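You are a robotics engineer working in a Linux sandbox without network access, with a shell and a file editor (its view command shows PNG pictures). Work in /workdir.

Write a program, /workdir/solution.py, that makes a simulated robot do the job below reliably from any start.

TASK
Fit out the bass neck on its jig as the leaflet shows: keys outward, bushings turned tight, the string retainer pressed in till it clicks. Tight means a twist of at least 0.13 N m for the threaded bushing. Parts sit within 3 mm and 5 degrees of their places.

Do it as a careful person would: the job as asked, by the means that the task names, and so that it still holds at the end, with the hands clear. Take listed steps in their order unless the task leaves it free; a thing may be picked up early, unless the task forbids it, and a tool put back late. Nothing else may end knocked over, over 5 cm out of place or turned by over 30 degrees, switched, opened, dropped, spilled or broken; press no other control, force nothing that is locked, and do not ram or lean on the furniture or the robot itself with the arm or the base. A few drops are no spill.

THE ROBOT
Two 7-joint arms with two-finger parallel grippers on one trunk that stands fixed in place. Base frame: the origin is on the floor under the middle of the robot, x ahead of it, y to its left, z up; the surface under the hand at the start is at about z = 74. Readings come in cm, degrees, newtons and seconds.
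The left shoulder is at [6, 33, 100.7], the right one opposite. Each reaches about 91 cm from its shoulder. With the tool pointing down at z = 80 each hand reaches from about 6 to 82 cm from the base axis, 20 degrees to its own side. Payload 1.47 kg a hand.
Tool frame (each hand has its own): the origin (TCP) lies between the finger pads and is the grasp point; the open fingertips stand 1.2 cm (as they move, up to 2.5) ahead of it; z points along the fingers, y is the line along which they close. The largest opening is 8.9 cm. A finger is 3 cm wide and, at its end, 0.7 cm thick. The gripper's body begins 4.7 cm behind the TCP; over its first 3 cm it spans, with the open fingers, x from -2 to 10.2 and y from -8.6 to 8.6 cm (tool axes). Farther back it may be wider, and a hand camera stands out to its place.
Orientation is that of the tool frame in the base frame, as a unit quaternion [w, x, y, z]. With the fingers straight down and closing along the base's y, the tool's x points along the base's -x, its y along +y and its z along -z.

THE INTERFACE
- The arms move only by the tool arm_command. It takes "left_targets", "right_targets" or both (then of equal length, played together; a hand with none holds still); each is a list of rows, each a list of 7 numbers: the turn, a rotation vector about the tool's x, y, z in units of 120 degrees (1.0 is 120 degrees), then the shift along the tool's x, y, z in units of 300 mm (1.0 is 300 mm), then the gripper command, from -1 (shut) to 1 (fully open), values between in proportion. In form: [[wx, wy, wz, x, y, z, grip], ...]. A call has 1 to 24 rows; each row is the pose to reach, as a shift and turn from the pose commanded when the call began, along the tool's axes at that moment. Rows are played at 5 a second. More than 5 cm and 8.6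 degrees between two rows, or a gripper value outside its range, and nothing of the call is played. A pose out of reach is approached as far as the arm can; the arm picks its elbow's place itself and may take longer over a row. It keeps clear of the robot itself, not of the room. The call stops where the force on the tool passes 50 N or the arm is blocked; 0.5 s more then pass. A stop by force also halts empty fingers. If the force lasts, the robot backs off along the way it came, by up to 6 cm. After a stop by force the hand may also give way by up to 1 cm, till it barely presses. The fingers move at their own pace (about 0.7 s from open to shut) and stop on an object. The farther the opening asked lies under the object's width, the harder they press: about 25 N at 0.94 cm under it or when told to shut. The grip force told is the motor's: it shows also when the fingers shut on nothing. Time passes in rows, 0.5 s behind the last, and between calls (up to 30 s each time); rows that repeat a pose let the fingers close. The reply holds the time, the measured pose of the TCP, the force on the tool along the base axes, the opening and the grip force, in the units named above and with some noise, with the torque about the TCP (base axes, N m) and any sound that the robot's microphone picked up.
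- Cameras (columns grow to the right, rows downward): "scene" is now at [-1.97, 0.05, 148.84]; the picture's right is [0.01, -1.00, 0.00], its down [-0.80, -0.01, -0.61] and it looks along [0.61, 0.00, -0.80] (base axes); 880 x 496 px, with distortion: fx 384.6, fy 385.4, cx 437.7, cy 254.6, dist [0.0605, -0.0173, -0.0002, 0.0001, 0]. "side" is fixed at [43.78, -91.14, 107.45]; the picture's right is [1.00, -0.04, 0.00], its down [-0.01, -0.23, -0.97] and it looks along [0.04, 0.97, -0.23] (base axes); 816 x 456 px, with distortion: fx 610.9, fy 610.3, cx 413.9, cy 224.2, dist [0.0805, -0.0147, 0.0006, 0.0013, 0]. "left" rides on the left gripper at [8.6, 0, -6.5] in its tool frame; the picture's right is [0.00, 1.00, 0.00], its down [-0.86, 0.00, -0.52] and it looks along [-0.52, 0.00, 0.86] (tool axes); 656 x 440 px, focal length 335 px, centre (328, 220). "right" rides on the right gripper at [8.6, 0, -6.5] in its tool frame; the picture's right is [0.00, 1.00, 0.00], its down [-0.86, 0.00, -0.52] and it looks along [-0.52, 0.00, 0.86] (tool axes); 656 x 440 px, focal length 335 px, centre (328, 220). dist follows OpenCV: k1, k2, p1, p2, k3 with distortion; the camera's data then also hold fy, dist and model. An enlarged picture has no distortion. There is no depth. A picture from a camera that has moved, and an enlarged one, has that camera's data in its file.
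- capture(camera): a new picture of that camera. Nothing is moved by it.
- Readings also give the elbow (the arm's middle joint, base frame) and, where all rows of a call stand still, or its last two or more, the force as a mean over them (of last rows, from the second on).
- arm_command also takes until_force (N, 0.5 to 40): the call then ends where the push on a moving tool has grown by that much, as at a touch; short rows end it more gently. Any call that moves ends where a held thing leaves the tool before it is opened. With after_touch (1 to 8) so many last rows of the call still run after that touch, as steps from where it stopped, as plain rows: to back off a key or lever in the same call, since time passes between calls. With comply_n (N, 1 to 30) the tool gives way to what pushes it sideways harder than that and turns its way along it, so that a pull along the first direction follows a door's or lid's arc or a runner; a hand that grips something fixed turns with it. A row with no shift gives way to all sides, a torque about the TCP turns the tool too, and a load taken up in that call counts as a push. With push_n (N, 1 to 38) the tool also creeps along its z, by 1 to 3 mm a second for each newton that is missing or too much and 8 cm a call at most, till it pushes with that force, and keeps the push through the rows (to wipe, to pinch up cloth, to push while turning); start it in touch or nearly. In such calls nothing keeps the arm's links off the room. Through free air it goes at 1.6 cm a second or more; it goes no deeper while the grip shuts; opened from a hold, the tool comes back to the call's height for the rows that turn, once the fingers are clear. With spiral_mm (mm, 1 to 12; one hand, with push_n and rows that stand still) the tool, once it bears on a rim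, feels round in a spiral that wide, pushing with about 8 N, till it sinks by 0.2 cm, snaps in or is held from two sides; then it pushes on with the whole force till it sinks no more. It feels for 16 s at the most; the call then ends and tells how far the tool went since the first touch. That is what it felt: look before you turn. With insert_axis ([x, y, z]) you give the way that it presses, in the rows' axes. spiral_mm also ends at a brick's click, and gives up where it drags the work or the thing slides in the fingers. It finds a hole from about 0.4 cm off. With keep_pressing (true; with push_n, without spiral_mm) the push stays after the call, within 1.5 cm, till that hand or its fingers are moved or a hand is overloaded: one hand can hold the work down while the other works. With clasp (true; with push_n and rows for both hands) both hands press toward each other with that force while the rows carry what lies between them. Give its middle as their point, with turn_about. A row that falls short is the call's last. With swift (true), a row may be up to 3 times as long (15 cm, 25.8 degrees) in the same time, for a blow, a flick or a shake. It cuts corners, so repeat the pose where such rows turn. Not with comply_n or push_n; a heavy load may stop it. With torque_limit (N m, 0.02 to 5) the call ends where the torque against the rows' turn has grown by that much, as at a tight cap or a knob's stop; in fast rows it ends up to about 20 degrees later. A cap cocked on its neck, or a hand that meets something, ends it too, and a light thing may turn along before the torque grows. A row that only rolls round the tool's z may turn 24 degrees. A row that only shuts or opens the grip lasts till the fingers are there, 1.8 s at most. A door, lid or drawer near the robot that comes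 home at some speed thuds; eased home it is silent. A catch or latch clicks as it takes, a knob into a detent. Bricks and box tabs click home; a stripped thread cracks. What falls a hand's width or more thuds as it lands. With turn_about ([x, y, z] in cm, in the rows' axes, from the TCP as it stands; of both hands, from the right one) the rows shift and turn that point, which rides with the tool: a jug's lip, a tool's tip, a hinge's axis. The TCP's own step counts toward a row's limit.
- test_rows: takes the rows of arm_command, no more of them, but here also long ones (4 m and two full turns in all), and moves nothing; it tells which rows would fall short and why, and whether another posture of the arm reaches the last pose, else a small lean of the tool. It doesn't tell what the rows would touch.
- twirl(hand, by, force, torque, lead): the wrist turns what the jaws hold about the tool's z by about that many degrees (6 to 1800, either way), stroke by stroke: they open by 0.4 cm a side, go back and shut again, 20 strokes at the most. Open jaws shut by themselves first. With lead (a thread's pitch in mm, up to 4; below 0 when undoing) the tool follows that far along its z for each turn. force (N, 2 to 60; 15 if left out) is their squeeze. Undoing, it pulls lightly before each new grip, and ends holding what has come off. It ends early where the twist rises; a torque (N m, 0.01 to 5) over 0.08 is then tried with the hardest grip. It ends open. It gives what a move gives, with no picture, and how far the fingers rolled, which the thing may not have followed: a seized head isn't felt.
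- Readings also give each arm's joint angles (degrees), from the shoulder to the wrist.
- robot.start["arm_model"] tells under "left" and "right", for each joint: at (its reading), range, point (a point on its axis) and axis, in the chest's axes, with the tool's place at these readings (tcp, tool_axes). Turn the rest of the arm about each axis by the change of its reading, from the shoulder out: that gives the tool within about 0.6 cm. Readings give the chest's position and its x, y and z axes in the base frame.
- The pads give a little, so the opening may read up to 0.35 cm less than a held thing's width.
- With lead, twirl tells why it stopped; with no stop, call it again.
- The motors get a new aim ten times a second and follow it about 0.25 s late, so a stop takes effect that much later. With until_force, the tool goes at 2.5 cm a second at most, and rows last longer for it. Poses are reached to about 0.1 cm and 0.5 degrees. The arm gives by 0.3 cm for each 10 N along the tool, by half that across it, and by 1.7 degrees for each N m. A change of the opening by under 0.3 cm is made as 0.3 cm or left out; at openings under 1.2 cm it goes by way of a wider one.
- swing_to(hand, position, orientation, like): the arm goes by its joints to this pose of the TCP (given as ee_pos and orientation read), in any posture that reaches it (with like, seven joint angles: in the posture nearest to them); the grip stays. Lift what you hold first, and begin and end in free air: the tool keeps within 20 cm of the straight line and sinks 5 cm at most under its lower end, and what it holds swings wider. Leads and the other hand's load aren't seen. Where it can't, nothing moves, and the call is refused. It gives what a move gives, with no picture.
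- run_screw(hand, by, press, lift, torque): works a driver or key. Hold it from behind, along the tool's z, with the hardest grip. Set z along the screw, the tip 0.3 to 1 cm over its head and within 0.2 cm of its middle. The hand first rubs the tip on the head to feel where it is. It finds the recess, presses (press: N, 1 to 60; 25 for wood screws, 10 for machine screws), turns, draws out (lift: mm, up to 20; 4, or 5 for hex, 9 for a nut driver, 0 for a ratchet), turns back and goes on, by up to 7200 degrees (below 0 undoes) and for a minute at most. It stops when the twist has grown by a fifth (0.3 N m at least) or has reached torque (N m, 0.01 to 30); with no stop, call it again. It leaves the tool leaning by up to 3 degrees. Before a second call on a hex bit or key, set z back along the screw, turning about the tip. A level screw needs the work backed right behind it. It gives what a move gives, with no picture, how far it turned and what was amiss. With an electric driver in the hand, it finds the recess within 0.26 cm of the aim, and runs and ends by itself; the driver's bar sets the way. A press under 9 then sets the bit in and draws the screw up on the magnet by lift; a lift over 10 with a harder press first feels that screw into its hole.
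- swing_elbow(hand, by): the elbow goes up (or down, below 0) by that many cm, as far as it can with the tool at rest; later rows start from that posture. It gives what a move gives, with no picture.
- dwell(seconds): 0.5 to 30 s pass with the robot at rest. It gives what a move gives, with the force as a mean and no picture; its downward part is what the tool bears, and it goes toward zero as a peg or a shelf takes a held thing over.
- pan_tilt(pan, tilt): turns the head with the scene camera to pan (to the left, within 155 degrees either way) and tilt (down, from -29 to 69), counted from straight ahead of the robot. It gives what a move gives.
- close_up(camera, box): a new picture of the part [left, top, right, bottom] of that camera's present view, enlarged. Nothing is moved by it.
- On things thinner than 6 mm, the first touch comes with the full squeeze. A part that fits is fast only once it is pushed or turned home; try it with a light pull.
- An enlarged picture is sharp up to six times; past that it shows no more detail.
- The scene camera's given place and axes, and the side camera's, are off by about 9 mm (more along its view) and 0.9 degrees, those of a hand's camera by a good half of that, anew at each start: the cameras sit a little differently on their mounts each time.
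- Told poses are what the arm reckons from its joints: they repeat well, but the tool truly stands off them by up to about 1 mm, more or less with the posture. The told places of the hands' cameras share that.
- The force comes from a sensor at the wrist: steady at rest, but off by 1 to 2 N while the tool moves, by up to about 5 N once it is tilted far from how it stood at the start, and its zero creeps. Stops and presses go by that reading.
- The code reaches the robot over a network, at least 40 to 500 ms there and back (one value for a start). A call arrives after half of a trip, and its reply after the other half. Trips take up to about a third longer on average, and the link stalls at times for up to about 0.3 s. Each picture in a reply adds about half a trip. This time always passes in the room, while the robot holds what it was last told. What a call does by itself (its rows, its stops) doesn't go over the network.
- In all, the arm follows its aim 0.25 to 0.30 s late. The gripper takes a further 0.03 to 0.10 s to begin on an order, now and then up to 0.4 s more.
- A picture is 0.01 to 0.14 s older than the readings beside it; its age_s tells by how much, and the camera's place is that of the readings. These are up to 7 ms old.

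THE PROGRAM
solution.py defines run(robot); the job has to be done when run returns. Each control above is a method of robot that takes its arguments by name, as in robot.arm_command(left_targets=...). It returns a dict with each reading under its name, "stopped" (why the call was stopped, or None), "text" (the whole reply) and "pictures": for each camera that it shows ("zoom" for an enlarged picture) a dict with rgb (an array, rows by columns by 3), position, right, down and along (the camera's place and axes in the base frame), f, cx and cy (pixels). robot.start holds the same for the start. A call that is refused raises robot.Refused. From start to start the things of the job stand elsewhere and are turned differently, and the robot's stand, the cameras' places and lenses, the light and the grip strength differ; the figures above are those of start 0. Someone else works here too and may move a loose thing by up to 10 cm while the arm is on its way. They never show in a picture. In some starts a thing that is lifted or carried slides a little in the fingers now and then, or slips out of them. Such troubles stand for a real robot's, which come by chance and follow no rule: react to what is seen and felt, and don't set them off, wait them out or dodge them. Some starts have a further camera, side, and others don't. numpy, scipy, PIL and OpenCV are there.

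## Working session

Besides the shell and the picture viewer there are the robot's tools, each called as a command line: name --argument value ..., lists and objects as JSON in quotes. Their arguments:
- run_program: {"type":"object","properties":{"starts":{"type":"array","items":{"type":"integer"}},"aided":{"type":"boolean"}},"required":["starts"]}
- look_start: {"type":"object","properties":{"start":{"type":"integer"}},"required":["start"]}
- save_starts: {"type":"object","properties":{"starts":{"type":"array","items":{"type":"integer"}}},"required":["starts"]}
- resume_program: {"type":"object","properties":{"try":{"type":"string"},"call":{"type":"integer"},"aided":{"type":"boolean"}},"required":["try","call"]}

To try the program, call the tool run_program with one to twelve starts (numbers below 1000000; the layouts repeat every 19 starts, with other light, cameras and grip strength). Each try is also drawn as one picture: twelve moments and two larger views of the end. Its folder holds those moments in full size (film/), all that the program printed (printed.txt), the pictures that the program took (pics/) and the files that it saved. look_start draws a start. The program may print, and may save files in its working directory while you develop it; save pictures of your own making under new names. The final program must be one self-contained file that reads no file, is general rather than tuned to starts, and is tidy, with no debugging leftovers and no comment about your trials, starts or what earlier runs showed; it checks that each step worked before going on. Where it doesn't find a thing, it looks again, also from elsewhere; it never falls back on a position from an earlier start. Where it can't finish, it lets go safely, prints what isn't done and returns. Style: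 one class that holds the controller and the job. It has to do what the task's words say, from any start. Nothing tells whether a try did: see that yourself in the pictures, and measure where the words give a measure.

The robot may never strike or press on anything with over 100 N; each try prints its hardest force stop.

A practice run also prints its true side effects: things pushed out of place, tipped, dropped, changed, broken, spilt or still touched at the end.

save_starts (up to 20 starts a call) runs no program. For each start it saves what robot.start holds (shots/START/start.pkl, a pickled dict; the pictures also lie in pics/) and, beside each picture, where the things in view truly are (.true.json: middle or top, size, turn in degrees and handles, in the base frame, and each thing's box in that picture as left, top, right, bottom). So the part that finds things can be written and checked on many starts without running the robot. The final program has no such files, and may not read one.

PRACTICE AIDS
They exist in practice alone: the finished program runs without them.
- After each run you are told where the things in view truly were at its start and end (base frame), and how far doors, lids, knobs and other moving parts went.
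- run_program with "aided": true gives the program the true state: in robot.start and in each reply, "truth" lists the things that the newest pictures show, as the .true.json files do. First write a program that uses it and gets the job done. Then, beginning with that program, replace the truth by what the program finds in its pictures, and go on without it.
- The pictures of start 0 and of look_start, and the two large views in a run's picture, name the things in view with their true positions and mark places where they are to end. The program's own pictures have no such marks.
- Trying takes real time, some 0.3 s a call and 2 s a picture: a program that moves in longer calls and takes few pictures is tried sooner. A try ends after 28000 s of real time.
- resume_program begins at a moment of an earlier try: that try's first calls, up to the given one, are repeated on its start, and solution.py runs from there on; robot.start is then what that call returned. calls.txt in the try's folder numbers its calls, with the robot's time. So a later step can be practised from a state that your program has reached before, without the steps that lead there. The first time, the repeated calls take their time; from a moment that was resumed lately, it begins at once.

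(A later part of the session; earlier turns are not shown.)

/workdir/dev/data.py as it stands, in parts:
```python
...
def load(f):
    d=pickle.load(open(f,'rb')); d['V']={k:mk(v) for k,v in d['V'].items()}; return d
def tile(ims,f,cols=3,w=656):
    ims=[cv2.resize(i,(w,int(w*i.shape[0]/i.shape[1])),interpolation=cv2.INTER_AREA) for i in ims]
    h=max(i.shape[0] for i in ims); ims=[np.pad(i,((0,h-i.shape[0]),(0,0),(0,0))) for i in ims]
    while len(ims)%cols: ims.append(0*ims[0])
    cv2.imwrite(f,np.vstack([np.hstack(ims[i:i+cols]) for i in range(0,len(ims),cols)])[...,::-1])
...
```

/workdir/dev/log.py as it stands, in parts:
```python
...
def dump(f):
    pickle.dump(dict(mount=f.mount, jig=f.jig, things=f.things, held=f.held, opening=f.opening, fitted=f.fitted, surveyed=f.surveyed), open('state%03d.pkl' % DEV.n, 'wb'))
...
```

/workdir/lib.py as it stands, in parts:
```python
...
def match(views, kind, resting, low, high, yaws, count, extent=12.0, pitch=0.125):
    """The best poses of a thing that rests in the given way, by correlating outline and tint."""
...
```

```bash
cd /workdir && for s in 1 6 8 11 15 16; do echo "--- $s"; grep -v "^#\|^  \|^==" runs/026_start$s/log.txt | cut -c1-120; grep DROPPED runs/026_start$s/log.txt | cut -c1-200; done; ls runs/026_start1 | grep -v "pkl"
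```

```text
--- 1
neck: the neck is not properly in the fingers
bushing 2: the bushing is not properly in the fingers
bushing 4: neither hand can get at the bushing
bushing 4: the bushing is not properly in the fingers
nut: the nut is not properly in the fingers
nut: the nut did not go in
nut: the nut is not properly in the fingers
nut: the nut is not properly in the fingers
nut: the nut is not properly in the fingers
retainer: the retainer is not properly in the fingers
retainer: the retainer is not properly in the fingers
The neck is fitted out.
   DROPPED neck at [61.21 -9.68 88.89] [('bass n', [72.3, -7.4, 75.9], -85.0, 15)]
   DROPPED bushing at [63.8   8.43 87.51] [('thread', [54.5, -28.1, 74.8], -57.0, 0), ('thread', [66.9, -29.8, 75.0], 102.0, 99), ('thread', [63.1, 7.4, 79.0], -30.0, 90), ('thread', [63.8, 13.5, 78.0
   DROPPED nut at [59.   3.3 86.1] [('bone n', [49.8, 4.1, 74.3], -66.0, 90)]
   DROPPED retainer at [59.3   5.26 87.05] [('string', [50.0, 1.7, 74.6], -141.0, 63)]
--- 6
head 1: the head has slipped in the fingers
head 1: the head is not properly in the fingers
head 3: the head has moved
bushing 2: the bushing is not properly in the fingers
bushing 2: the bushing is not where it was seen
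bushing 3: the bushing is not where it was seen
bushing 3: the bushing is not where it was seen
bushing 3: neither hand can get at the bushing
bushing 3: neither hand can get at the bushing
bushing 3: neither hand can get at the bushing
bushing 3: no bushing was found
bushing 3: no bushing was found
bushing 3: no bushing was found
bushing 3: the bushing is not where it was seen
bushing 3: the bushing is not where it was seen
Not done: bushing 3, tightening 3, bushing 4, tightening 4, nut, retainer
   DROPPED bushing at [58.82  8.43 87.39] [('thread', [57.3, 7.9, 79.0], -33.0, 90), ('thread', [36.1, -38.3, 74.8], -58.0, 0), ('thread', [40.8, -9.1, 74.8], 153.0, 0), ('thread', [58.8, 13.5, 78.0],
--- 8
head 3: the head has moved
head 3: the head is not properly in the fingers
bushing 2: the bushing is not properly in the fingers
nut: the nut is not properly in the fingers
retainer: the retainer is not properly in the fingers
The neck is fitted out.
   DROPPED bushing at [43.77 13.52 87.49] [('thread', [42.1, 13.0, 79.0], -180.0, 99), ('thread', [43.8, 18.5, 78.0], -167.0, 0), ('thread', [34.1, -8.7, 74.8], 144.0, 0), ('thread', [35.4, -28.7, 74.
   DROPPED nut at [41.3   8.8  86.27] [('bone n', [40.1, 8.2, 79.3], 90.0, 0)]
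   DROPPED retainer at [ 48.55 -17.86  82.89] [('string', [49.8, -22.7, 74.8], 170.0, 90)]
--- 11
neck: the neck is not properly in the fingers
bushing 2: the bushing has moved
bushing 2: the bushing is not properly in the fingers
nut: the nut is not properly in the fingers
nut: neither hand can get at the nut
nut: neither hand can get at the nut
nut: neither hand can get at the nut
nut: the nut has moved
nut: neither hand can get at the nut
nut: the nut is not properly in the fingers
nut: neither hand can get at the nut
nut: neither hand can get at the nut
nut: neither hand can get at the nut
Not done: nut, retainer
   DROPPED neck at [55.5  -2.6  88.96] [('bass n', [59.7, -0.8, 78.5], 83.0, 19)]
   DROPPED bushing at [62.77 11.44 86.81] [('thread', [61.1, 7.6, 79.5], 139.0, 0), ('thread', [42.7, -28.1, 74.8], 12.0, 0), ('thread', [63.8, 18.5, 78.0], 75.0, 0), ('thread', [66.4, -31.8, 74.8], -
   DROPPED nut at [57.28 10.77 86.23] [('bone n', [54.0, 12.4, 76.9], -82.0, 0)]
--- 15
head 2: the head has moved
head 2: the head is not properly in the fingers
neck: the neck is not properly in the fingers
neck: a head is out of its seat
bushing 2: the bushing is not properly in the fingers
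nut: the nut is not properly in the fingers
nut: the nut is not properly in the fingers
retainer: the retainer is not where it was seen
retainer: the retainer is not properly in the fingers
retainer: the retainer is not where it was seen
retainer: the retainer is not where it was seen
The neck is fitted out.
   DROPPED neck at [46.33 -6.37 88.64] [('bass n', [47.0, -4.7, 76.9], 107.0, 5)]
   DROPPED bushing at [53.86  8.45 87.5 ] [('thread', [43.7, -23.2, 74.8], -125.0, 0), ('thread', [43.4, -36.6, 74.8], 177.0, 0), ('thread', [53.8, 13.5, 78.0], 71.0, 0), ('thread', [54.4, 7.3, 78.9],
   DROPPED nut at [47.24  1.99 85.76] [('bone n', [44.8, 1.1, 74.6], -59.0, 0)]
   DROPPED retainer at [51.41  6.09 85.79] [('string', [51.3, 6.1, 78.3], 176.0, 0)]
--- 16
head 3: the head has moved
bushing 2: the bushing is not properly in the fingers
bushing 2: the bushing did not go in
nut: the nut is not properly in the fingers
nut: neither hand can get at the nut
retainer: the retainer is not properly in the fingers
retainer: the retainer is not properly in the fingers
The neck is fitted out.
   DROPPED bushing at [58.88  8.46 87.52] [('thread', [43.3, -12.5, 74.8], 116.0, 0), ('thread', [59.0, 8.6, 80.4], 146.0, 21), ('thread', [58.8, 13.5, 78.0], 11.0, 0), ('thread', [52.1, -40.3, 74.8],
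   DROPPED nut at [56.32  3.8  85.91] [('bone n', [48.7, 4.3, 74.3], -90.0, 90)]
   DROPPED retainer at [ 49.65 -18.4   83.11] [('string', [51.5, -18.9, 75.0], 173.0, 180)]
calls.txt
film
film.png
log.txt
pics
printed.txt
solution.py
```

```bash
cd /workdir && ls start0/pics && cat shots/0/pics/000_scene.true.json | python3 -c "
import json,sys
d=json.load(sys.stdin)
for t in (d if isinstance(d,list) else d.get('things',d)): print(str(t)[:330])"
```

```text
000_left.json
000_left.png
000_right.json
000_right.png
000_scene.json
000_scene.png
000_side.json
000_side.png
{'name': 'machine head', 'centre': [61.9, 34.4, 76.4], 'size': [3.0, 6.6, 4.8], 'yaw': -137.0, 'tilt': 0, 'foot_top_z': [74.0, 78.8], 'box': [288, 213, 316, 237]}
{'name': 'machine head', 'centre': [63.5, 19.8, 76.4], 'size': [3.0, 6.6, 4.8], 'yaw': -17.0, 'tilt': 0, 'foot_top_z': [74.0, 78.8], 'box': [345, 211, 372, 231]}
{'name': 'machine head', 'centre': [44.7, 5.8, 76.4], 'size': [3.0, 6.6, 4.8], 'yaw': 143.0, 'tilt': 0, 'foot_top_z': [74.0, 78.8], 'box': [397, 277, 425, 301]}
{'name': 'machine head', 'centre': [39.4, 27.0, 76.4], 'size': [3.0, 6.6, 4.8], 'yaw': -82.0, 'tilt': 0, 'foot_top_z': [74.0, 78.8], 'box': [304, 288, 320, 321]}
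{'name': 'bass neck', 'centre': [69.1, -11.1, 75.0], 'size': [49.5, 8.8, 2.1], 'yaw': -92.0, 'tilt': 0, 'foot_top_z': [74.0, 76.1], 'box': [384, 194, 575, 223]}
{'name': 'bone nut', 'centre': [46.7, 12.8, 74.6], 'size': [0.6, 4.4, 1.2], 'yaw': -101.0, 'tilt': 0, 'foot_top_z': [74.0, 75.2], 'box': [375, 271, 384, 290]}
{'name': 'threaded bushing', 'centre': [37.8, -20.2, 74.8], 'size': [1.9, 2.0, 1.6], 'yaw': 78.0, 'tilt': 0, 'foot_top_z': [74.0, 75.6], 'box': [523, 310, 532, 320]}
{'name': 'threaded bushing', 'centre': [48.6, -16.7, 74.8], 'size': [1.9, 2.0, 1.6], 'yaw': -25.0, 'tilt': 0, 'foot_top_z': [74.0, 75.6], 'box': [502, 269, 511, 279]}
{'name': 'threaded bushing', 'centre': [47.4, -6.8, 74.8], 'size': [1.9, 2.0, 1.6], 'yaw': 141.0, 'tilt': 0, 'foot_top_z': [74.0, 75.6], 'box': [460, 273, 469, 282]}
{'name': 'threaded bushing', 'centre': [38.5, -2.5, 74.8], 'size': [1.9, 2.0, 1.6], 'yaw': -157.0, 'tilt': 0, 'foot_top_z': [74.0, 75.6], 'box': [441, 307, 450, 316]}
{'name': 'string retainer', 'centre': [50.7, -32.2, 74.8], 'size': [1.6, 1.6, 2.0], 'yaw': -6.0, 'tilt': 90, 'foot_top_z': [74.0, 75.6], 'box': [569, 264, 576, 273]}
{'name': 'bushing board', 'centre': [43.3, -22.5, 74.9], 'size': [21.0, 4.0, 1.8], 'yaw': -90.0, 'tilt': 0, 'foot_top_z': [74.0, 75.8], 'box': [487, 286, 584, 305]}
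{'name': 'power lead', 'centre': [47.5, -46.2, 74.2], 'corners': [[39.6, -44.9, 74.2], [39.9, -47.8, 74.2], [56.6, -48.3, 74.5], [56.6, -44.1, 74.5]], 'top_z': 74.5, 'box': [615, 249, 656, 315]}
{'name': 'power plug', 'centre': [58.7, -44.1, 74.5], 'size': [1.1, 1.1, 4.5], 'yaw': 90.0, 'tilt': 90, 'foot_top_z': [74.0, 75.1], 'box': [611, 235, 618, 250]}
{'name': 'burnt valve', 'centre': [45.8, 54.0, 79.2], 'size': [3.2, 3.2, 9.1], 'yaw': -90.0, 'tilt': 0, 'foot_top_z': [74.7, 83.8], 'box': [169, 254, 202, 285]}
```

```bash
cd /workdir && ./lg 26:1 "== fit_nut" 170 | grep -v "fit_loosely\|things\|fit spot\|^#" | head -70
```

```text
== fit_nut () call 500
 plan nut move right w 0.6 o 1.8 lean 0 roll 0 to [46.24 1.04 74. ] tilt 0 0.4s
 best inspect nut [504, 506] sup 0.99 ev 37 [ 68.67 -13.68 74. ] yaw -3.0 tilt 0 d [ 0.04 -0.01 0 0. 0 -0.22]
 plan nut move right w 0.6 o 1.8 lean 0 roll 0 to [46.24 1.04 74. ] tilt 0 0.6s
 fit take nut [509] sup 0.97 ev 21 [ 68.77 -13.65 74. ] yaw -3.3 tilt 0 d [ 0.1 0.03 0 0. 0 -0.27]
 -> lower 0.072
 plan nut fit left w 0.6 o 1.8 lean 0 roll 0 to [61.25 3.78 78.08] tilt 0 0.1s
 best inspect nut [520, 522] sup 1.00 ev 31 [46.14 1.03 74. ] yaw -0.1 tilt 0 d [-0.1 -0.01 0 0. 0 -0.09]
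 plan nut fit left w 0.6 o 1.8 lean 0 roll 0 to [61.25 3.78 78.08] tilt 0 0.0s
 fit take nut [525] sup 0.96 ev 16 [46.12 1.03 74. ] yaw -0.1 tilt 0 d [-0.03 0.01 0 0. 0 0.03]
 DROPPED nut at [59. 3.3 86.1] [('bone n', [49.8, 4.1, 74.3], -66.0, 90)]
nut: the nut is not properly in the fingers
== fit_nut () call 533
== survey () call 533
 plan nut fit left w 0.6 o 1.8 lean 0 roll 0 to [61.25 3.78 78.08] tilt 0 0.1s
 best inspect nut [547, 549] sup 0.97 ev 28 [50. 3.59 74.3 ] yaw 115.6 tilt 90 d [-0.58 0 0.3 0.04 90. -0.04]
 plan nut give right w 4.4 o 5.4 lean 0 roll 0 to [50. 3.59 74.3 ] tilt 90 0.0s
 fit take nut [553] sup 0.83 ev 11 [49.98 3.51 74.3 ] yaw 115.6 tilt 90 d [ 0 0.05 -0.07 -0.06 0 0. ]
 best hand_over nut [561, 563] sup 0.69 ev 10 [51.2 0.06 83.04] yaw 90.4 tilt 44 d [ 0 0.08 0.04 -0.33 -0.76 0.3 ]
 fit sight_held nut [569] sup 0.71 ev 4 [51.39 0.09 83.1 ] yaw 89.9 tilt 44 d [ 0.16 0.04 0 0 0 0.78]
 best sight_held nut [569] sup 0.64 ev 2 [51.16 -0.05 82.94] yaw 88.5 tilt 43 d [-0.08 0.03 0.2 0.58 -1.87 0.92]
 fit sight_held nut [571] sup 0.78 ev 4 [61.22 3.84 79.73] yaw 89.8 tilt 0 d [-0.07 -0.01 0 0 0 0.2 ]
 best sight_held nut [571] sup 0.78 ev 5 [61.35 3.83 79.88] yaw 90.0 tilt 1 d [ 0.06 0 -0.15 -0.39 1.06 0.04]
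 fit insert neck [571] sup 0.83 ev 25 [61.3 11.05 76.6 ] yaw -89.9 tilt 0 d [-0.05 0.03 0 0. 0 0.28]
 -> lower 0.682
 fit sight_held nut [575] sup 0.80 ev 5 [61.32 3.83 79.45] yaw 90.2 tilt 0 d [-0.02 0 0 0. 0 0.09]
 best sight_held nut [575] sup 0.81 ev 5 [61.49 3.82 79.62] yaw 90.6 tilt 1 d [ 0.15 0.02 -0.17 -0.34 1.16 -0.29]
 fit insert neck [575] sup 0.82 ev 23 [61.29 11.04 76.6 ] yaw -89.9 tilt 0 d [-0.04 0.02 0 0. 0 0.28]
 -> lower 0.672
 fit sight_held nut [579] sup 0.74 ev 4 [61.3 3.83 79.48] yaw 90.0 tilt 0 d [ 0.02 -0.01 0 0 0 0.19]
 best sight_held nut [579] sup 0.71 ev 4 [61.46 3.79 79.67] yaw 90.9 tilt 1 d [ 0.18 0.04 -0.18 -0.48 1.16 -0.68]
 fit insert neck [579] sup 0.79 ev 22 [61.27 11.02 76.6 ] yaw -89.9 tilt 0 d [-0.02 0 0. 0 0. 0.28]
 -> lower 0.682
 fit sight_held nut [583] sup 0.81 ev 5 [61.22 3.81 79.41] yaw 89.9 tilt 0 d [-0.01 0 0 0 0 0.12]
 best sight_held nut [583] sup 0.78 ev 5 [61.34 3.79 79.52] yaw 90.4 tilt 1 d [ 0.12 0.02 -0.11 -0.46 1.37 -0.41]
 fit insert neck [583] sup 0.82 ev 24 [61.31 11.03 76.6 ] yaw -89.9 tilt 0 d [-0.03 0.04 0 0. 0 0.22]
 -> lower 0.692
 fit sight_held nut [587] sup 0.81 ev 5 [61.41 3.84 79.37] yaw 89.7 tilt 0 d [ 0 -0.01 0 0 0 0.18]
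 best sight_held nut [587] sup 0.79 ev 5 [61.54 3.81 79.48] yaw 90.4 tilt 1 d [ 0.13 0.03 -0.11 -0.37 1.48 -0.54]
 fit insert neck [587] sup 0.78 ev 20 [61.31 11.04 76.6 ] yaw -89.9 tilt 0 d [-0.04 0.04 0 0. 0 0.24]
 -> lower 0.682
 fit sight_held nut [591] sup 0.82 ev 5 [61.37 3.83 79.4 ] yaw 90.1 tilt 0 d [-0.01 0 0 0. 0 0.09]
 best sight_held nut [591] sup 0.78 ev 5 [61.5 3.8 79.52] yaw 90.8 tilt 2 d [ 0.13 0.03 -0.12 -0.4 1.31 -0.63]
 fit insert neck [591] sup 0.81 ev 22 [61.31 11.05 76.6 ] yaw -89.9 tilt 0 d [-0.05 0.04 0 0. 0 0.23]
 -> lower 0.682
 fit sight_held nut [595] sup 0.80 ev 4 [61.29 3.76 79.38] yaw 90.1 tilt 0 d [ 0 0 0 0 0. 0.04]
 best sight_held nut [595] sup 0.78 ev 5 [61.46 3.73 79.56] yaw 90.9 tilt 1 d [ 0.17 0.04 -0.18 -0.36 1.18 -0.81]
 fit insert neck [595] sup 0.80 ev 22 [61.29 11.02 76.6 ] yaw -89.9 tilt 0 d [-0.02 0.02 0 0. 0 0.21]
 -> lower 0.702
 fit sight_held nut [599] sup 0.78 ev 4 [61.23 3.77 79.39] yaw 90.1 tilt 0 d [0 0 0. 0 0 -0.03]
 best sight_held nut [599] sup 0.78 ev 5 [61.4 3.74 79.55] yaw 91.0 tilt 1 d [ 0.16 0.04 -0.16 -0.37 1.41 -0.91]
 fit insert neck [599] sup 0.80 ev 23 [61.3 11.03 76.6 ] yaw -89.9 tilt 0 d [-0.03 0.03 0 0. 0 0.24]
 -> lower 0.692
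 fit sight_held nut [603] sup 0.80 ev 4 [61.25 3.81 79.39] yaw 90.1 tilt 0 d [-0.01 0 0. 0 0 0.02]
 best sight_held nut [603] sup 0.79 ev 5 [61.42 3.78 79.55] yaw 90.8 tilt 1 d [ 0.16 0.04 -0.16 -0.4 1.09 -0.71]
 fit insert neck [603] sup 0.82 ev 24 [61.3 11.03 76.6 ] yaw -89.9 tilt 0 d [-0.03 0.04 0 0. 0 0.26]
 -> lower 0.702
 fit sight_held nut [607] sup 0.79 ev 4 [61.32 3.94 79.41] yaw 90.0 tilt 0 d [ 0.01 0 0 0 0. 0.02]
 best sight_held nut [607] sup 0.74 ev 4 [61.49 3.9 79.59] yaw 90.9 tilt 1 d [ 0.17 0.04 -0.18 -0.47 0.95 -0.87]
 fit insert neck [607] sup 0.80 ev 23 [61.31 11.03 76.6 ] yaw -89.9 tilt 0 d [-0.03 0.04 0 0. 0 0.25]
 -> lower 0.712
 fit sight_held nut [611] sup 0.79 ev 4 [61.39 3.91 79.41] yaw 90.0 tilt 0 d [ 0.01 0 0 0 0 0.04]
 best sight_held nut [611] sup 0.76 ev 4 [61.55 3.88 79.57] yaw 90.9 tilt 1 d [ 0.16 0.04 -0.16 -0.44 1.23 -0.81]
 fit insert neck [611] sup 0.78 ev 21 [61.28 11.01 76.6 ] yaw -89.9 tilt 0 d [-0.01 0.01 0 0. 0 0.26]
 -> lower 0.683
 fit sight_held nut [615] sup 0.76 ev 4 [61.41 3.74 79.37] yaw 90.1 tilt 0 d [-0.01 0 0. 0 0 -0.07]
 best sight_held nut [615] sup 0.76 ev 4 [61.56 3.71 79.49] yaw 90.9 tilt 2 d [ 0.13 0.04 -0.12 -0.33 1.42 -0.85]
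 fit insert neck [615] sup 0.79 ev 21 [61.3 11.02 76.6 ] yaw -89.9 tilt 0 d [-0.02 0.03 0 0. 0 0.27]
 -> lower 0.692
 fit sight_held nut [619] sup 0.81 ev 5 [61.4 3.76 79.41] yaw 90.0 tilt 0 d [ 0.01 0 0 0. 0 0.02]
```

```bash
cd /workdir && cat dev/ov.py; ls runs/026_start1/film; ls runs/026_start1/pics | tail -5; ls runs/026_start1/pics | wc -l
```

```text
# ov.py rundir out cols w item...   item = fit file prefix (f045_head_0) or view (v045)
from data import *
R=sys.argv[1]; R=R if '/' in R else glob.glob('/workdir/runs/%03d_start%s'%(int(R.split(':')[0]),R.split(':')[1] if ':' in R else '*'))[0]
ims=[]
for it in sys.argv[4:]:
    for f in sorted(glob.glob(R+'/'+it+'*.pkl')):
        d=pickle.load(open(f,'rb'))
        if it[0]=='v': im=d['rgb'].copy()
        else:
            v=mk(pickle.load(open(R+'/v%03d.pkl'%d['views'][-1],'rb'))); im=draw(v,d['kind'],d['T'],others=d['others'])
        cv2.putText(im,f.split('/')[-1][:-4],(4,16),0,.55,(255,255,0)); ims.append(im)
tile(ims,'/tmp/a.png',int(sys.argv[2]),int(sys.argv[3]))
00_0s.png
01_49s.png
02_117s.png
03_190s.png
04_302s.png
05_465s.png
06_855s.png
07_1134s.png
08_1416s.png
09_1738s.png
10_2141s.png
11_2575s.png
987_zoom.png
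990_zoom.json
990_zoom.png
998_zoom.json
998_zoom.png
554
```

```bash
cd /workdir && ./lg 26:1 "== fit_nut" 170 | grep -v "fit_loosely\|things\|fit spot\|^#" | sed -n '90,175p' | grep -v "best sight\|fit insert"; cd dev; python3 ov.py 26:1 3 420 v547 v549 v553 v561 v563 v571
```

```text
 plan nut fit left w 0.6 o 1.8 lean 0 roll 0 to [61.25 3.78 78.08] tilt 0 0.1s
 best inspect nut [653, 655] sup 1.00 ev 29 [46.2 0.93 75.2 ] yaw 0.8 tilt 180 d [ -0.02 -0.06 1.2 0.62 180. 0 ]
 plan nut give right w 4.4 o 5.4 lean 0 roll 0 to [46.2 0.93 75.2 ] tilt 180 0.0s
 fit take nut [659] sup 0.69 ev 6 [46.35 0.88 75.2 ] yaw 1.1 tilt 180 d [-0.15 -0.05 0 0 0 -0.26]
 best hand_over nut [668, 670] sup 0.88 ev 30 [51.28 0.17 93.77] yaw -89.5 tilt 92 d [-0.21 -0.03 0.21 0.69 -2.31 -0.32]
 fit sight_held nut [676] sup 0.87 ev 6 [51.23 0.19 93.76] yaw -89.5 tilt 92 d [ 0.02 0.02 0 0 0 0.97]
 {'heard': 'thud'}
nut: the nut is not properly in the fingers
== fit_nut () call 678
== survey () call 678
 best inspect nut [702, 704] sup 0.99 ev 33 [51.35 3.04 74.3 ] yaw -173.8 tilt 90 d [ 0.15 0.05 0.02 -0.05 -4.12 -0.12]
 plan nut give right w 4.4 o 5.4 lean 0 roll 0 to [51.35 3.04 74.3 ] tilt 90 0.0s
 best inspect nut [707, 709] sup 0.90 ev 24 [51.42 3.02 74.3 ] yaw -173.8 tilt 90 d [ 0 0.03 -0.06 0 0 0. ]
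 plan nut give right w 4.4 o 5.4 lean 0 roll 0 to [51.42 3.02 74.3 ] tilt 90 0.0s
 fit take nut [712] sup 0.62 ev 4 [51.44 2.96 74.3 ] yaw -174.0 tilt 90 d [ 0 0.06 -0.02 0.14 0 0 ]
nut: the nut is not properly in the fingers
 -> lower -0.028
== fit_nut () call 721
== survey () call 721
 best inspect nut [746, 748] sup 0.90 ev 28 [49.87 -0.83 74.51] yaw 5.9 tilt 90 d [ 0 -0.08 -0.02 0.01 0 0. ]
 plan nut move left w 1.2 o 2.2 lean 0 roll 0 to [46.24 1.04 74.3 ] tilt 90 1.2s
 best inspect nut [750, 752] sup 0.90 ev 29 [49.86 -0.85 74.51] yaw 5.9 tilt 90 d [ 0 -0.01 -0.01 -0.01 0 0 ]
 plan nut move left w 1.2 o 2.2 lean 0 roll 0 to [46.24 1.04 74.3 ] tilt 90 0.9s
 fit take nut [755] sup 0.88 ev 10 [49.84 -0.97 74.51] yaw 5.9 tilt 90 d [ 0 -0.12 -0.03 0 0 0 ]
nut: the nut is not properly in the fingers
== fit_nut () call 759
== survey () call 759
 best inspect nut [783, 785] sup 0.95 ev 32 [48.63 -1.01 74.53] yaw 4.9 tilt 90 d [ 0 -0.11 -0.01 0.11 0 0. ]
 plan nut give right w 4.4 o 5.4 lean 1 roll -0 to [48.63 -1.01 74.53] tilt 90 0.0s
 best inspect nut [788, 790] sup 0.96 ev 36 [48.68 -1. 74.3 ] yaw 4.8 tilt 90 d [ 0.23 0.01 0.06 0.09 -0.33 0.47]
 plan nut give right w 4.4 o 5.4 lean 0 roll 0 to [48.68 -1. 74.3 ] tilt 90 0.0s
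 fit take nut [793] sup 0.77 ev 9 [48.64 -0.86 74.3 ] yaw 5.1 tilt 90 d [ 0 0.14 -0.03 -0.33 0 0. ]
 best hand_over nut [801, 803] sup 0.99 ev 26 [51.13 -0.1 82.91] yaw 89.0 tilt 44 d [ 0.02 0.11 -0.1 1.44 -0.54 0.06]
 fit sight_held nut [809] sup 0.98 ev 8 [51.07 -0.08 82.91] yaw 88.7 tilt 44 d [-0.03 0.03 0 0. 0 0.3 ]
 fit sight_held nut [811] sup 0.91 ev 7 [61.26 3.87 79.64] yaw 89.7 tilt 0 d [-0.01 0 0 0 0 0.15]
 -> lower -0.038
 -> press -0.05
== fit_retainer () call 819
 plan retainer give right w 0.4 o 1.4 lean 0 roll 0 to [ 41.96 -30.44 74.4 ] tilt 180 0.3s
 best inspect retainer [823, 825] sup 0.86 ev 17 [ 41.91 -30.44 74.8 ] yaw 52.4 tilt 90 d [ 0.05 -0.01 -0.4 -43.1 -82.32 -43.1 ]
 plan retainer give right w 0.4 o 1.6 lean 0 roll 0 to [ 41.91 -30.44 74.8 ] tilt 90 0.0s
 fit take retainer [828] sup 0.96 ev 9 [ 41.8 -30.39 74.8 ] yaw 52.4 tilt 90 d [ 0 0.11 -0.03 0.04 0 0 ]
 best hand_over retainer [835, 837] sup 0.95 ev 12 [51.28 -0.01 82.94] yaw 89.6 tilt 45 d [-0.04 0 0.01 0.34 -0.21 0.01]
 fit sight_held retainer [843] sup 0.77 ev 3 [51.31 0.01 82.95] yaw 89.9 tilt 45 d [-0.04 0.04 0 0. 0 -0.23]
 DROPPED retainer at [59.3 5.26 87.05] [('string', [50.0, 1.7, 74.6], -141.0, 63)]
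retainer: the retainer is not properly in the fingers
== fit_retainer () call 847
== survey () call 847
 plan retainer give right w 0.4 o 1.4 lean 0 roll 0 to [49.63 2. 74.4 ] tilt 180 0.5s
 best inspect retainer [860, 862] sup 0.96 ev 17 [49.7 2.12 74.88] yaw 130.6 tilt 62 d [ -0.07 0.13 -0.48 -126.18 -53.74 -75.82]
 plan retainer move right w 1.6 o 2.6 lean 2 roll 0 to [46.24 1.04 74.8 ] tilt 90 1.3s
 fit take retainer [865] sup 0.90 ev 5 [49.78 2.22 74.88] yaw 129.9 tilt 62 d [ 0.01 -0.12 0.03 0.6 0 -0.32]
 -> lower -0.09
 plan retainer give right w 0.4 o 1.6 lean 0 roll 0 to [46.24 1.04 74.8 ] tilt 90 0.0s
 best inspect retainer [875, 877] sup 0.81 ev 15 [46.32 1.03 74.8 ] yaw -179.6 tilt 90 d [ 0 0.01 -0.08 -0.4 0 0. ]
 plan retainer give right w 0.4 o 1.6 lean 0 roll 0 to [46.32 1.03 74.8 ] tilt 90 0.0s
 fit take retainer [880] sup 0.96 ev 9 [46.32 0.93 74.8 ] yaw -179.9 tilt 90 d [ 0 0.1 0 0.29 0 0 ]
retainer: the retainer is not properly in the fingers
== fit_retainer () call 886
== survey () call 886
 plan retainer give right w 0.4 o 1.4 lean 0 roll 0 to [54.38 -1.72 74.4 ] tilt 180 0.2s
 best inspect retainer [900, 902] sup 0.81 ev 14 [54.35 -1.61 74.8 ] yaw 144.3 tilt 90 d [ 0.05 0.11 -0.4 -112.51 -26.54 -112.51]
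 plan retainer move left w 1.6 o 2.6 lean 0 roll 0 to [46.24 1.04 74.8 ] tilt 90 0.9s
 fit take retainer [906] sup 0.98 ev 11 [54.28 -1.68 74.8 ] yaw 144.4 tilt 90 d [ 0 0.1 0.02 -0.03 0 0. ]
 -> lower -0.081
 plan retainer give right w 0.4 o 1.6 lean 0 roll 0 to [46.24 1.04 74.8 ] tilt 90 0.0s
 best inspect retainer [917, 919] sup 0.82 ev 14 [46.54 1.22 74.8 ] yaw 135.4 tilt 90 d [0 -0.34 -0.08 -0.4 0 0. ]
 plan retainer give right w 0.4 o 1.6 lean 0 roll 0 to [46.54 1.22 74.8 ] tilt 90 0.0s
 fit take retainer [922] sup 0.97 ev 9 [46.45 1.13 74.8 ] yaw 135.5 tilt 90 d [ 0 0.13 0 -0.05 0 0 ]
 best hand_over retainer [930, 932] sup 0.97 ev 12 [51.3 0.1 83.01] yaw 89.6 tilt 44 d [ 0.04 -0.03 0.11 -0.07 -0.95 -0.37]
 fit sight_held retainer [938] sup 0.79 ev 3 [51.34 0.12 83.01] yaw 89.8 tilt 45 d [0.05 0.05 0 0. 0 0.11]
 fit sight_held retainer [940] sup 0.94 ev 5 [61.33 6.09 80.54] yaw -0.0 tilt 0 d [ 0.01 0 0. 0 0 0.05]
 -> lower 0.21
 {'heard': 'snap'}
 -> press 0.11
The neck is fitted out.
```

View /tmp/a.png

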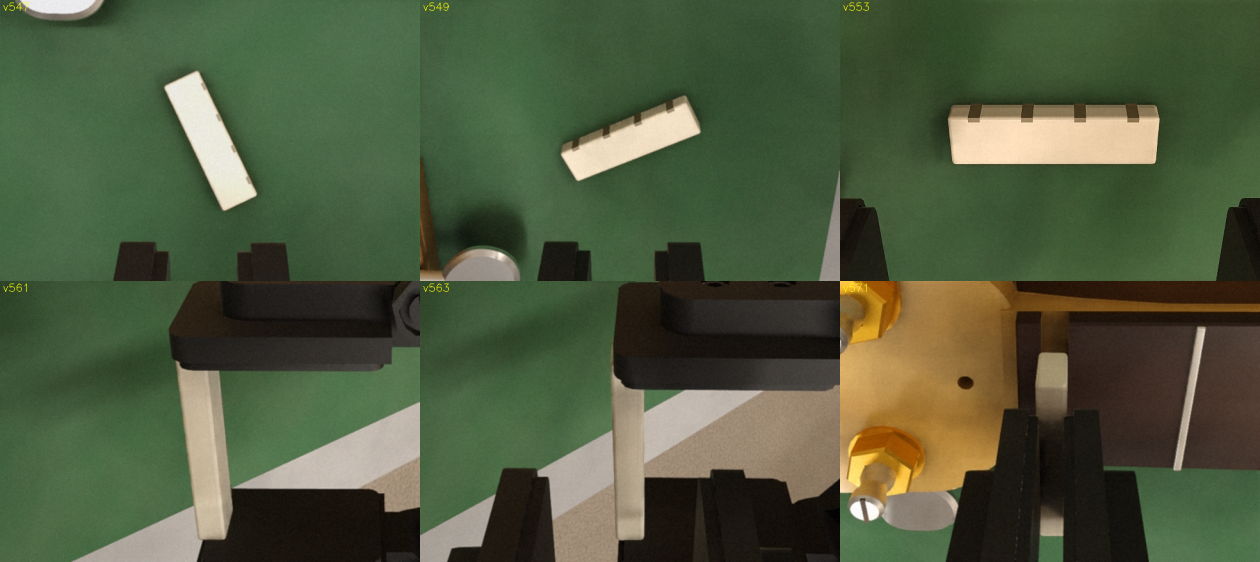

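```bash
cd /workdir && ./lg 26:6 "DROPPED bushing" 190 | grep -v "fit_loosely\|fit spot\|^#\|tighten\|sight_held\|insert" | head -60
```

```text
 DROPPED bushing at [58.82 8.43 87.39] [('thread', [57.3, 7.9, 79.0], -33.0, 90), ('thread', [36.1, -38.3, 74.8], -58.0, 0), ('thread', [40.8, -9.1, 74.8], 153.0, 0), ('thread', [58.8, 13.5,
bushing 2: the bushing is not properly in the fingers
== start_bushing (2,) call 250
== survey () call 250
 best inspect bushing [274, 276] sup 0.00 ev -0 [57.09 7.73 74. ] yaw -0.0 tilt 0 d [ 4.81 0.76 1.99 -101.67 -64.95 90.44]
 fit inspect bushing [274, 276, 278] sup 0.00 ev -0 [57.09 7.73 74. ] yaw -0.0 tilt 0 d [0. 0 0. 0 0. 0.]
 things [('board', [43.2, -27.6], 90), ('bushing', [40.7, -9.2], 33), ('bushing', [36.1, -38.3], 3), ('nut', [37.6, -26.1], 49), ('retainer', [64.3, -24.3], 3), ('bushing', [57.6, 8.5], -123
 plan bushing move left w 2.1 o 3.1 lean 32 roll -11 to [41.25 2.94 75.32] tilt 110 9.0s
 best inspect bushing [280, 282] sup 0.90 ev 38 [57.63 8.61 78.79] yaw -123.1 tilt 90 d [ 0.01 -0.01 -0.08 -0.01 0 0 ]
 fit inspect bushing [280, 282, 284] sup 0.90 ev 52 [57.6 8.57 78.79] yaw -123.1 tilt 90 d [ 0 0. 0.05 0.01 0.02 0 ]
 plan bushing move left w 2.1 o 3.1 lean 32 roll -11 to [41.25 2.94 75.32] tilt 110 5.7s
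 fit take bushing [287] sup 0.88 ev 10 [57.58 8.43 78.79] yaw -121.0 tilt 90 d [-0.02 0.05 0.13 -1.92 -0.94 0 ]
 -> lower -0.152
 plan bushing give right w 1.3 o 2.3 lean 20 roll 0 to [41.25 2.94 75.32] tilt 110 0.0s
 best inspect bushing [298, 300] sup 0.32 ev -11 [40.77 2.79 75.6 ] yaw 4.7 tilt 180 d [ -0.42 -0.23 0.33 -82.64 30.31 -118.03]
 fit inspect bushing [298, 300, 302] sup 0.31 ev -20 [40.74 2.81 75.6 ] yaw 5.6 tilt 180 d [ 0.03 0.03 0 0 0 -0.83]
bushing 2: the bushing is not where it was seen
== start_bushing (2,) call 302
== survey () call 302
 best inspect bushing [328, 330] sup 0.43 ev -2 [ 43.32 -35.92 75.6 ] yaw 52.0 tilt 180 d [ -0.58 0.14 1.45 -36.65 117.61 -41.85]
 fit inspect bushing [328, 330, 332] sup 0.33 ev -6 [ 43.25 -35.88 75.6 ] yaw 56.3 tilt 180 d [ 0.01 0.08 0 0 0 -4.27]
 best inspect bushing [334, 336] sup 0.00 ev -0 [ 36.07 -38.31 74. ] yaw -0.0 tilt 0 d [ 2.26 -0.61 0.55 -43.78 -53.35 66.4 ]
 fit inspect bushing [334, 336, 338] sup 0.00 ev -0 [ 36.07 -38.31 74. ] yaw -0.0 tilt 0 d [0. 0 0. 0 0. 0.]
 best inspect bushing [340, 342] sup 0.83 ev 1 [ 53.41 -26.66 75.6 ] yaw 15.5 tilt 180 d [ 3.59 1.56 0.58 -31.47 101.25 0.38]
 things [('board', [43.2, -27.5], 90), ('bushing', [40.7, -9.1], 34), ('bushing', [36.0, -38.3], 3), ('nut', [37.6, -26.1], 49), ('retainer', [64.3, -24.3], 0), ('bushing', [53.4, -26.7], 16
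 plan bushing fit left w 1.7 o 2.7 lean 0 roll 0 to [58.75 8.45 77.22] tilt 0 0.1s
 best inspect bushing [345, 347] sup 0.93 ev 40 [40.66 -9.07 74. ] yaw 33.0 tilt 0 d [ 0.03 0.04 0 0. 0 -0.99]
 plan bushing fit left w 1.7 o 2.7 lean 0 roll 0 to [58.75 8.45 77.22] tilt 0 0.1s
 fit take bushing [350] sup 0.93 ev 20 [40.68 -9.2 74. ] yaw 33.1 tilt 0 d [-0.05 -0.12 0 0. 0 0.04]
 -> lower 0.581
 {'fingers rolled': 1110.0, 'strokes': 7}
 {'fingers rolled': 1031.0, 'strokes': 8}
== start_bushing (3,) call 364
 best inspect bushing [367, 369] sup 0.00 ev -0 [ 53.41 -26.66 75.6 ] yaw 15.5 tilt 180 d [0. 0 0. 0 0. 0.]
 fit inspect bushing [367, 369, 371] sup 0.00 ev -0 [ 53.41 -26.66 75.6 ] yaw 15.5 tilt 180 d [0. 0 0. 0 0. 0.]
bushing 3: the bushing is not where it was seen
== start_bushing (3,) call 371
== survey () call 371
 things [('board', [43.2, -27.6], 90), ('bushing', [40.8, 2.9], 39), ('bushing', [36.1, -38.3], -8), ('nut', [37.6, -26.1], 49), ('retainer', [64.3, -24.4], 2)]
 plan bushing fit left w 1.7 o 2.7 lean 0 roll 0 to [53.75 13.45 77.22] tilt 0 0.1s
 best inspect bushing [385, 387] sup 0.30 ev -12 [40.78 2.94 75.6 ] yaw -2.7 tilt 180 d [ 0.02 0.04 1.6 64.54 168.03 0 ]
 fit inspect bushing [385, 387, 389] sup 0.32 ev -19 [40.74 2.88 75.6 ] yaw -2.6 tilt 180 d [ 0.03 -0.06 0 0 0 -0.1 ]
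bushing 3: the bushing is not where it was seen
== start_bushing (3,) call 389
== survey () call 389
 best inspect bushing [414, 416] sup 0.36 ev -3 [ 43.24 -35.95 75.6 ] yaw 42.0 tilt 180 d [ -0.65 -0.21 1.3 126.77 73.55 83.28]
 fit inspect bushing [414, 416, 418] sup 0.32 ev -5 [ 43.21 -35.89 75.6 ] yaw 49.3 tilt 180 d [-0.01 0.07 0 0 0 -7.28]
 best inspect bushing [420, 422] sup 0.39 ev -2 [ 43.33 -35.92 75.6 ] yaw 20.3 tilt 180 d [ -0.51 0.13 1.37 -4.06 116.87 -24.19]
 fit inspect bushing [420, 422, 424] sup 0.42 ev -3 [ 43.28 -35.86 75.6 ] yaw 57.2 tilt 180 d [ 0.03 0.07 0 0 0 -36.87]
 best inspect bushing [426, 428] sup 0.00 ev -0 [ 36.06 -38.31 74. ] yaw -0.0 tilt 0 d [ 2.07 -0.46 0.52 -40.45 -55.97 64.67]
 fit inspect bushing [426, 428, 430] sup 0.00 ev -0 [ 36.06 -38.31 74. ] yaw -0.0 tilt 0 d [0. 0 0. 0 0. 0.]
 best inspect bushing [432, 434] sup 0.04 ev -32 [ 79.82 -37.06 75.6 ] yaw 31.6 tilt 180 d [ 1.55 -0.47 -3.11 -125.42 40.67 -56.47]
 fit inspect bushing [432, 434, 436] sup 0.04 ev -51 [ 79.83 -37.03 75.6 ] yaw 46.8 tilt 180 d [ -0.02 0.02 0 0 0 -15.16]
 best inspect bushing [439, 441] sup 0.23 ev -17 [64.68 39.01 75.6 ] yaw 21.7 tilt 180 d [ -1.07 -1.41 0.7 -35.59 115.13 -2.52]
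 fit inspect bushing [439, 441, 443] sup 0.22 ev -30 [64.68 38.99 75.6 ] yaw 16.4 tilt 180 d [ 0 -0.01 0 0. 0 5.31]
 best inspect bushing [446, 448] sup 0.32 ev -3 [ 52.99 -31.29 75.66] yaw 17.7 tilt 147 d [-0.05 0.05 0.04 -1.26 0.47 -2.08]
 fit inspect bushing [446, 448, 450] sup 0.32 ev -3 [ 53. -31.32 75.66] yaw 21.1 tilt 147 d [-0.01 -0.03 0 -1.76 0.65 -2.91]
 things [('board', [43.2, -27.6], 90), ('bushing', [36.0, -38.4], 3), ('nut', [37.6, -26.1], 49), ('retainer', [64.3, -24.3], -2), ('bushing', [54.0, -29.1], 179)]
 best inspect bushing [453, 455] sup 0.35 ev -1 [ 53.99 -29.21 75.32] yaw -179.9 tilt 110 d [ 1.3 0.84 0 -5.16 20.58 26.66]
 fit inspect bushing [453, 455, 457] sup 0.40 ev -1 [ 54.06 -29.28 75.32] yaw -180.0 tilt 110 d [ 0.03 0.07 -0.07 0.09 0 0.03]
```

```bash
cd /workdir/dev; python3 ov.py 26:6 4 320 v298 v300 v302 f302 v385 v387 v389 f389 v274 v276 v340 v342
```

```text
(no output)
```

View /tmp/a.png

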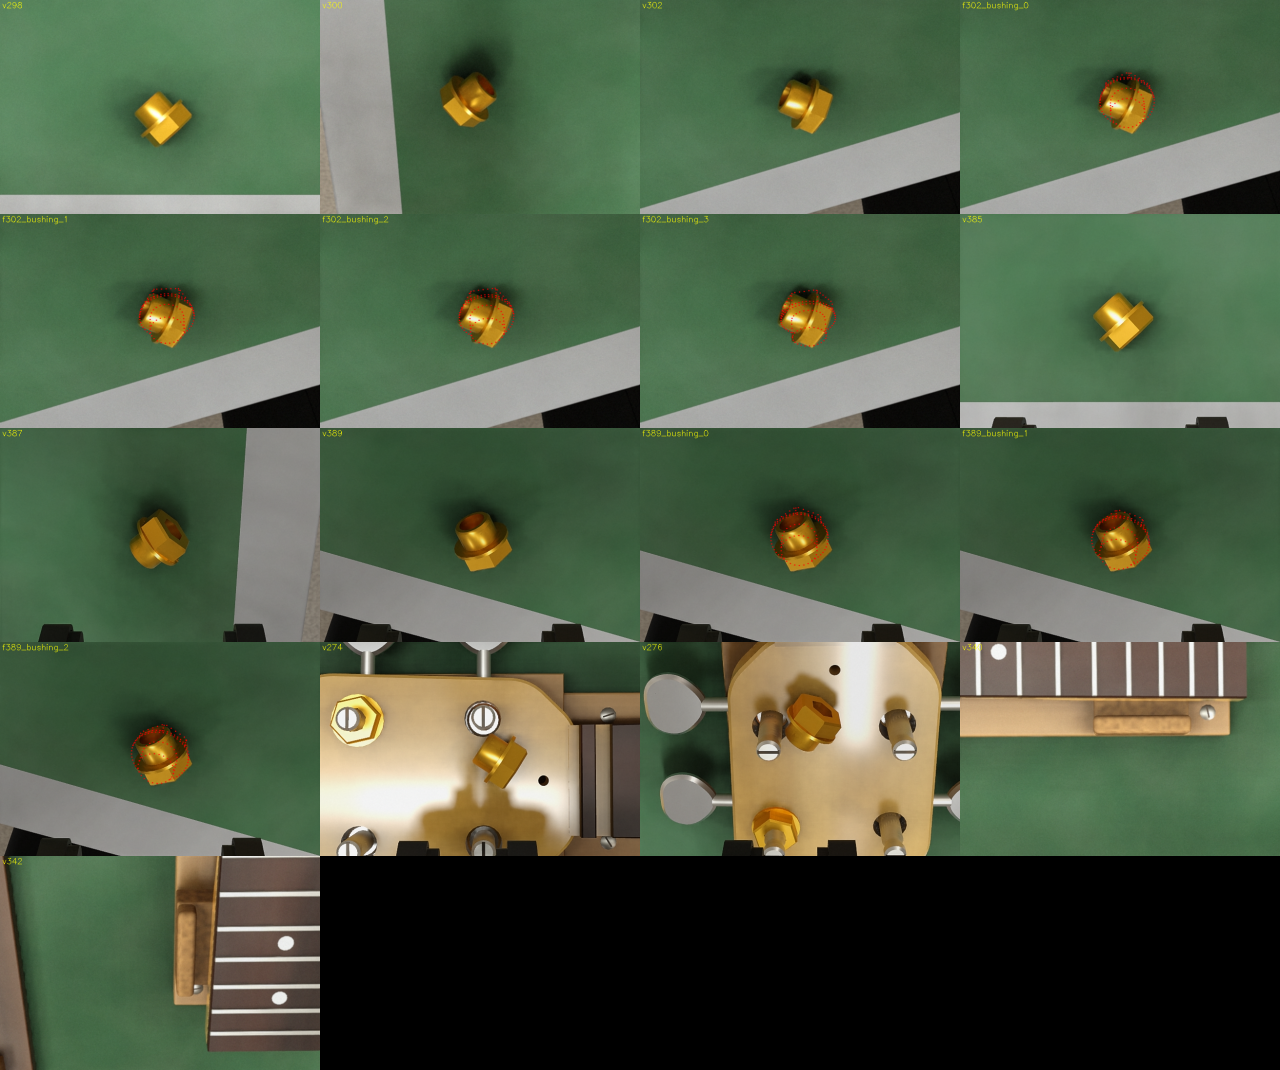

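```bash
cd /workdir/dev; cat data.py; cat fake.py | head -40; grep -h "DROPPED bushing" ../runs/02[2-6]*/log.txt | sed "s/('thread', \[[^]]*\], [-0-9.]*, 0),\?//g" | cut -c1-160
```

```text
import sys; sys.path.insert(0,'/workdir')
from lib import *
import pickle,time,glob,os
np.set_printoptions(precision=2,suppress=True,linewidth=200)
def mk(v):
    v=SimpleNamespace(**v); v.soft=cv2.GaussianBlur(np.sqrt(v.rgb.astype(np.float32)), (0, 0), 0.9); return v
def load(f):
    d=pickle.load(open(f,'rb')); d['V']={k:mk(v) for k,v in d['V'].items()}; return d
def tile(ims,f,cols=3,w=656):
    ims=[cv2.resize(i,(w,int(w*i.shape[0]/i.shape[1])),interpolation=cv2.INTER_AREA) for i in ims]
    h=max(i.shape[0] for i in ims); ims=[np.pad(i,((0,h-i.shape[0]),(0,0),(0,0))) for i in ims]
    while len(ims)%cols: ims.append(0*ims[0])
    cv2.imwrite(f,np.vstack([np.hstack(ims[i:i+cols]) for i in range(0,len(ims),cols)])[...,::-1])
def draw(v,kind,T,im=None,others=(),col=(255,0,0),r=10):
    im=v.rgb.copy() if im is None else im; sh=SHAPES[kind]
    s=outline_from(sh,apply(inv(T),v.camera[:3,3])); s[s]=in_sight(v,apply(T,sh.points[s]),others)
    for p in project(v,apply(inv(v.camera)@T,sh.points[s])): cv2.circle(im,(int(p[0]*16),int(p[1]*16)),r,col,-1,cv2.LINE_AA,4)
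    return im
NAMES={'machine head':'head','threaded bushing':'bushing','bone nut':'nut','string retainer':'retainer','bass neck':'neck','bushing board':'board'}
def true_pose(t):
    k=NAMES[t['name']]; x,y,z=t['centre']; T=pose(x,y,t['foot_top_z'][0],t['yaw'])
    if k=='head': T=T@pose(0,2.15)
    if k=='neck': T=T@pose(-18.25)
    if k=='retainer': T=pose(x,y,z,t['yaw'])
    return k,T
def full(f):
    d=load(f); c=pickle.load(open(f.replace('data','cal'),'rb'))
    for v in d['V'].values(): v.camera=v.tool@(c['ml'] if v.hand=='left' else c['mr'])
    d['J']=c['J']; d['true']=[true_pose(t) for t in d['T'] if t['name'] in NAMES]
    return d
from data import *
def fitter(n=7, jig=(71.3,16)):
    r=SimpleNamespace(start=pickle.load(open('/workdir/shots/%d/start.pkl'%n,'rb')))
    f=NeckFitter(r); J=pose(*jig,TABLE,-90); f.jig={'left':J,'right':J}
    f.things=[SimpleNamespace(kind='jig',pose=J,fixed=True)]
    return f
def add_heads(f):
    f.things+=[SimpleNamespace(kind='head',pose=f.jig['left']@head_seat(*p),fixed=True) for p in POSTS]
   DROPPED bushing at [57.86 16.41 87.82] [    ('bushin', [43.3, -22.5, 74.9], -90.0, 0)]
   DROPPED bushing at [62.66 16.41 87.15] [    ('bushin', [48.3, -22.5, 74.9], -90.0, 0)]
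   DROPPED bushing at [53.68 18.63 87.47] [   ]
   DROPPED bushing at [48.75  8.46 88.1 ] [  ('thread', [43.8, 5.5, 74.9], 84.0, 67),  ('bushin', [38.3, -27.5, 74.9], -90.0, 0)]
   DROPPED bushing at [58.85  8.49 88.08] [   ('thread', [50.3, -0.3, 74.8], 120.0, 180), ('bushin', [48.3, -27.5, 74.9], -90.0, 0)]
   DROPPED bushing at [58.83 13.55 87.46] [    ('bushin', [48.3, -27.5, 74.9], -90.0, 0)]
   DROPPED bushing at [48.76  8.45 88.22] [  ('thread', [44.8, 6.5, 75.0], 161.0, 99),  ('bushin', [38.3, -27.5, 74.9], -90.0, 0)]
   DROPPED bushing at [63.8   8.43 87.51] [ ('thread', [66.9, -29.8, 75.0], 102.0, 99), ('thread', [63.1, 7.4, 79.0], -30.0, 90),  ('bushin', [48.3, -27.5, 74.9
   DROPPED bushing at [62.77 11.44 86.81] [    ('bushin', [48.3, -22.5, 74.9], -90.0, 0)]
   DROPPED bushing at [53.86  8.45 87.5 ] [   ('thread', [54.4, 7.3, 78.9], 140.0, 73), ('bushin', [38.3, -27.5, 74.9], -90.0, 0)]
   DROPPED bushing at [58.88  8.46 87.52] [ ('thread', [59.0, 8.6, 80.4], 146.0, 21),   ('bushin', [43.3, -27.5, 74.9], -90.0, 0)]
   DROPPED bushing at [58.82  8.43 87.39] [('thread', [57.3, 7.9, 79.0], -33.0, 90),    ('bushin', [43.3, -27.5, 74.9], -90.0, 0)]
   DROPPED bushing at [43.77 13.52 87.49] [('thread', [42.1, 13.0, 79.0], -180.0, 99),   ]
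```

```bash
cd /workdir/dev; cat > t_ly.py <<'EOF'
from data import *
import re,sys
# all inspect calls on bushings which are not plainly upright
cases=[]
for R in sorted(glob.glob('/workdir/runs/02[2-6]_start*')):
    L=open(R+'/log.txt').read().split('\n')
    for l in L:
        m=re.match(r'\s+best inspect (bushing|retainer|nut) \[(\d+), (\d+)\] sup (\S+) .* tilt (\d+)',l)
        if m and (m[1]!='retainer' and int(m[5])>5 or float(m[4])<.72): cases.append((R,m[1],int(m[2]),int(m[3]),float(m[4]),int(m[5])))
out=[]
for R,kind,a,b,sup,tilt in cases:
    fs=sorted(glob.glob(R+'/f%03d_%s_*.pkl'%(b,kind)))
    d=pickle.load(open(fs[0],'rb'))
    ns=[a,b]
    nx=sorted(glob.glob(R+'/f%03d_%s_*.pkl'%(b+2,kind)))
    if nx: ns=pickle.load(open(nx[0],'rb'))['views']
    out.append((R,kind,ns,d['frame'],d['others'],sup,tilt))
pickle.dump(out,open('ly.pkl','wb'))
print(len(out),Counter(o[1] for o in out))
ims=[]
for i,(R,kind,ns,frame,others,sup,tilt) in enumerate(out):
    v=pickle.load(open(R+'/v%03d.pkl'%ns[0],'rb')); im=v['rgb'][40:400,148:508].copy(); cv2.putText(im,'%d %s %.2f'%(i,kind[:3],sup),(4,40),0,1.4,(255,255,0),3); ims.append(im)
tile(ims,'/tmp/a.png',14,100)
EOF
python3 t_ly.py
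```

```text
123 Counter({'bushing': 63, 'nut': 46, 'retainer': 14})
```

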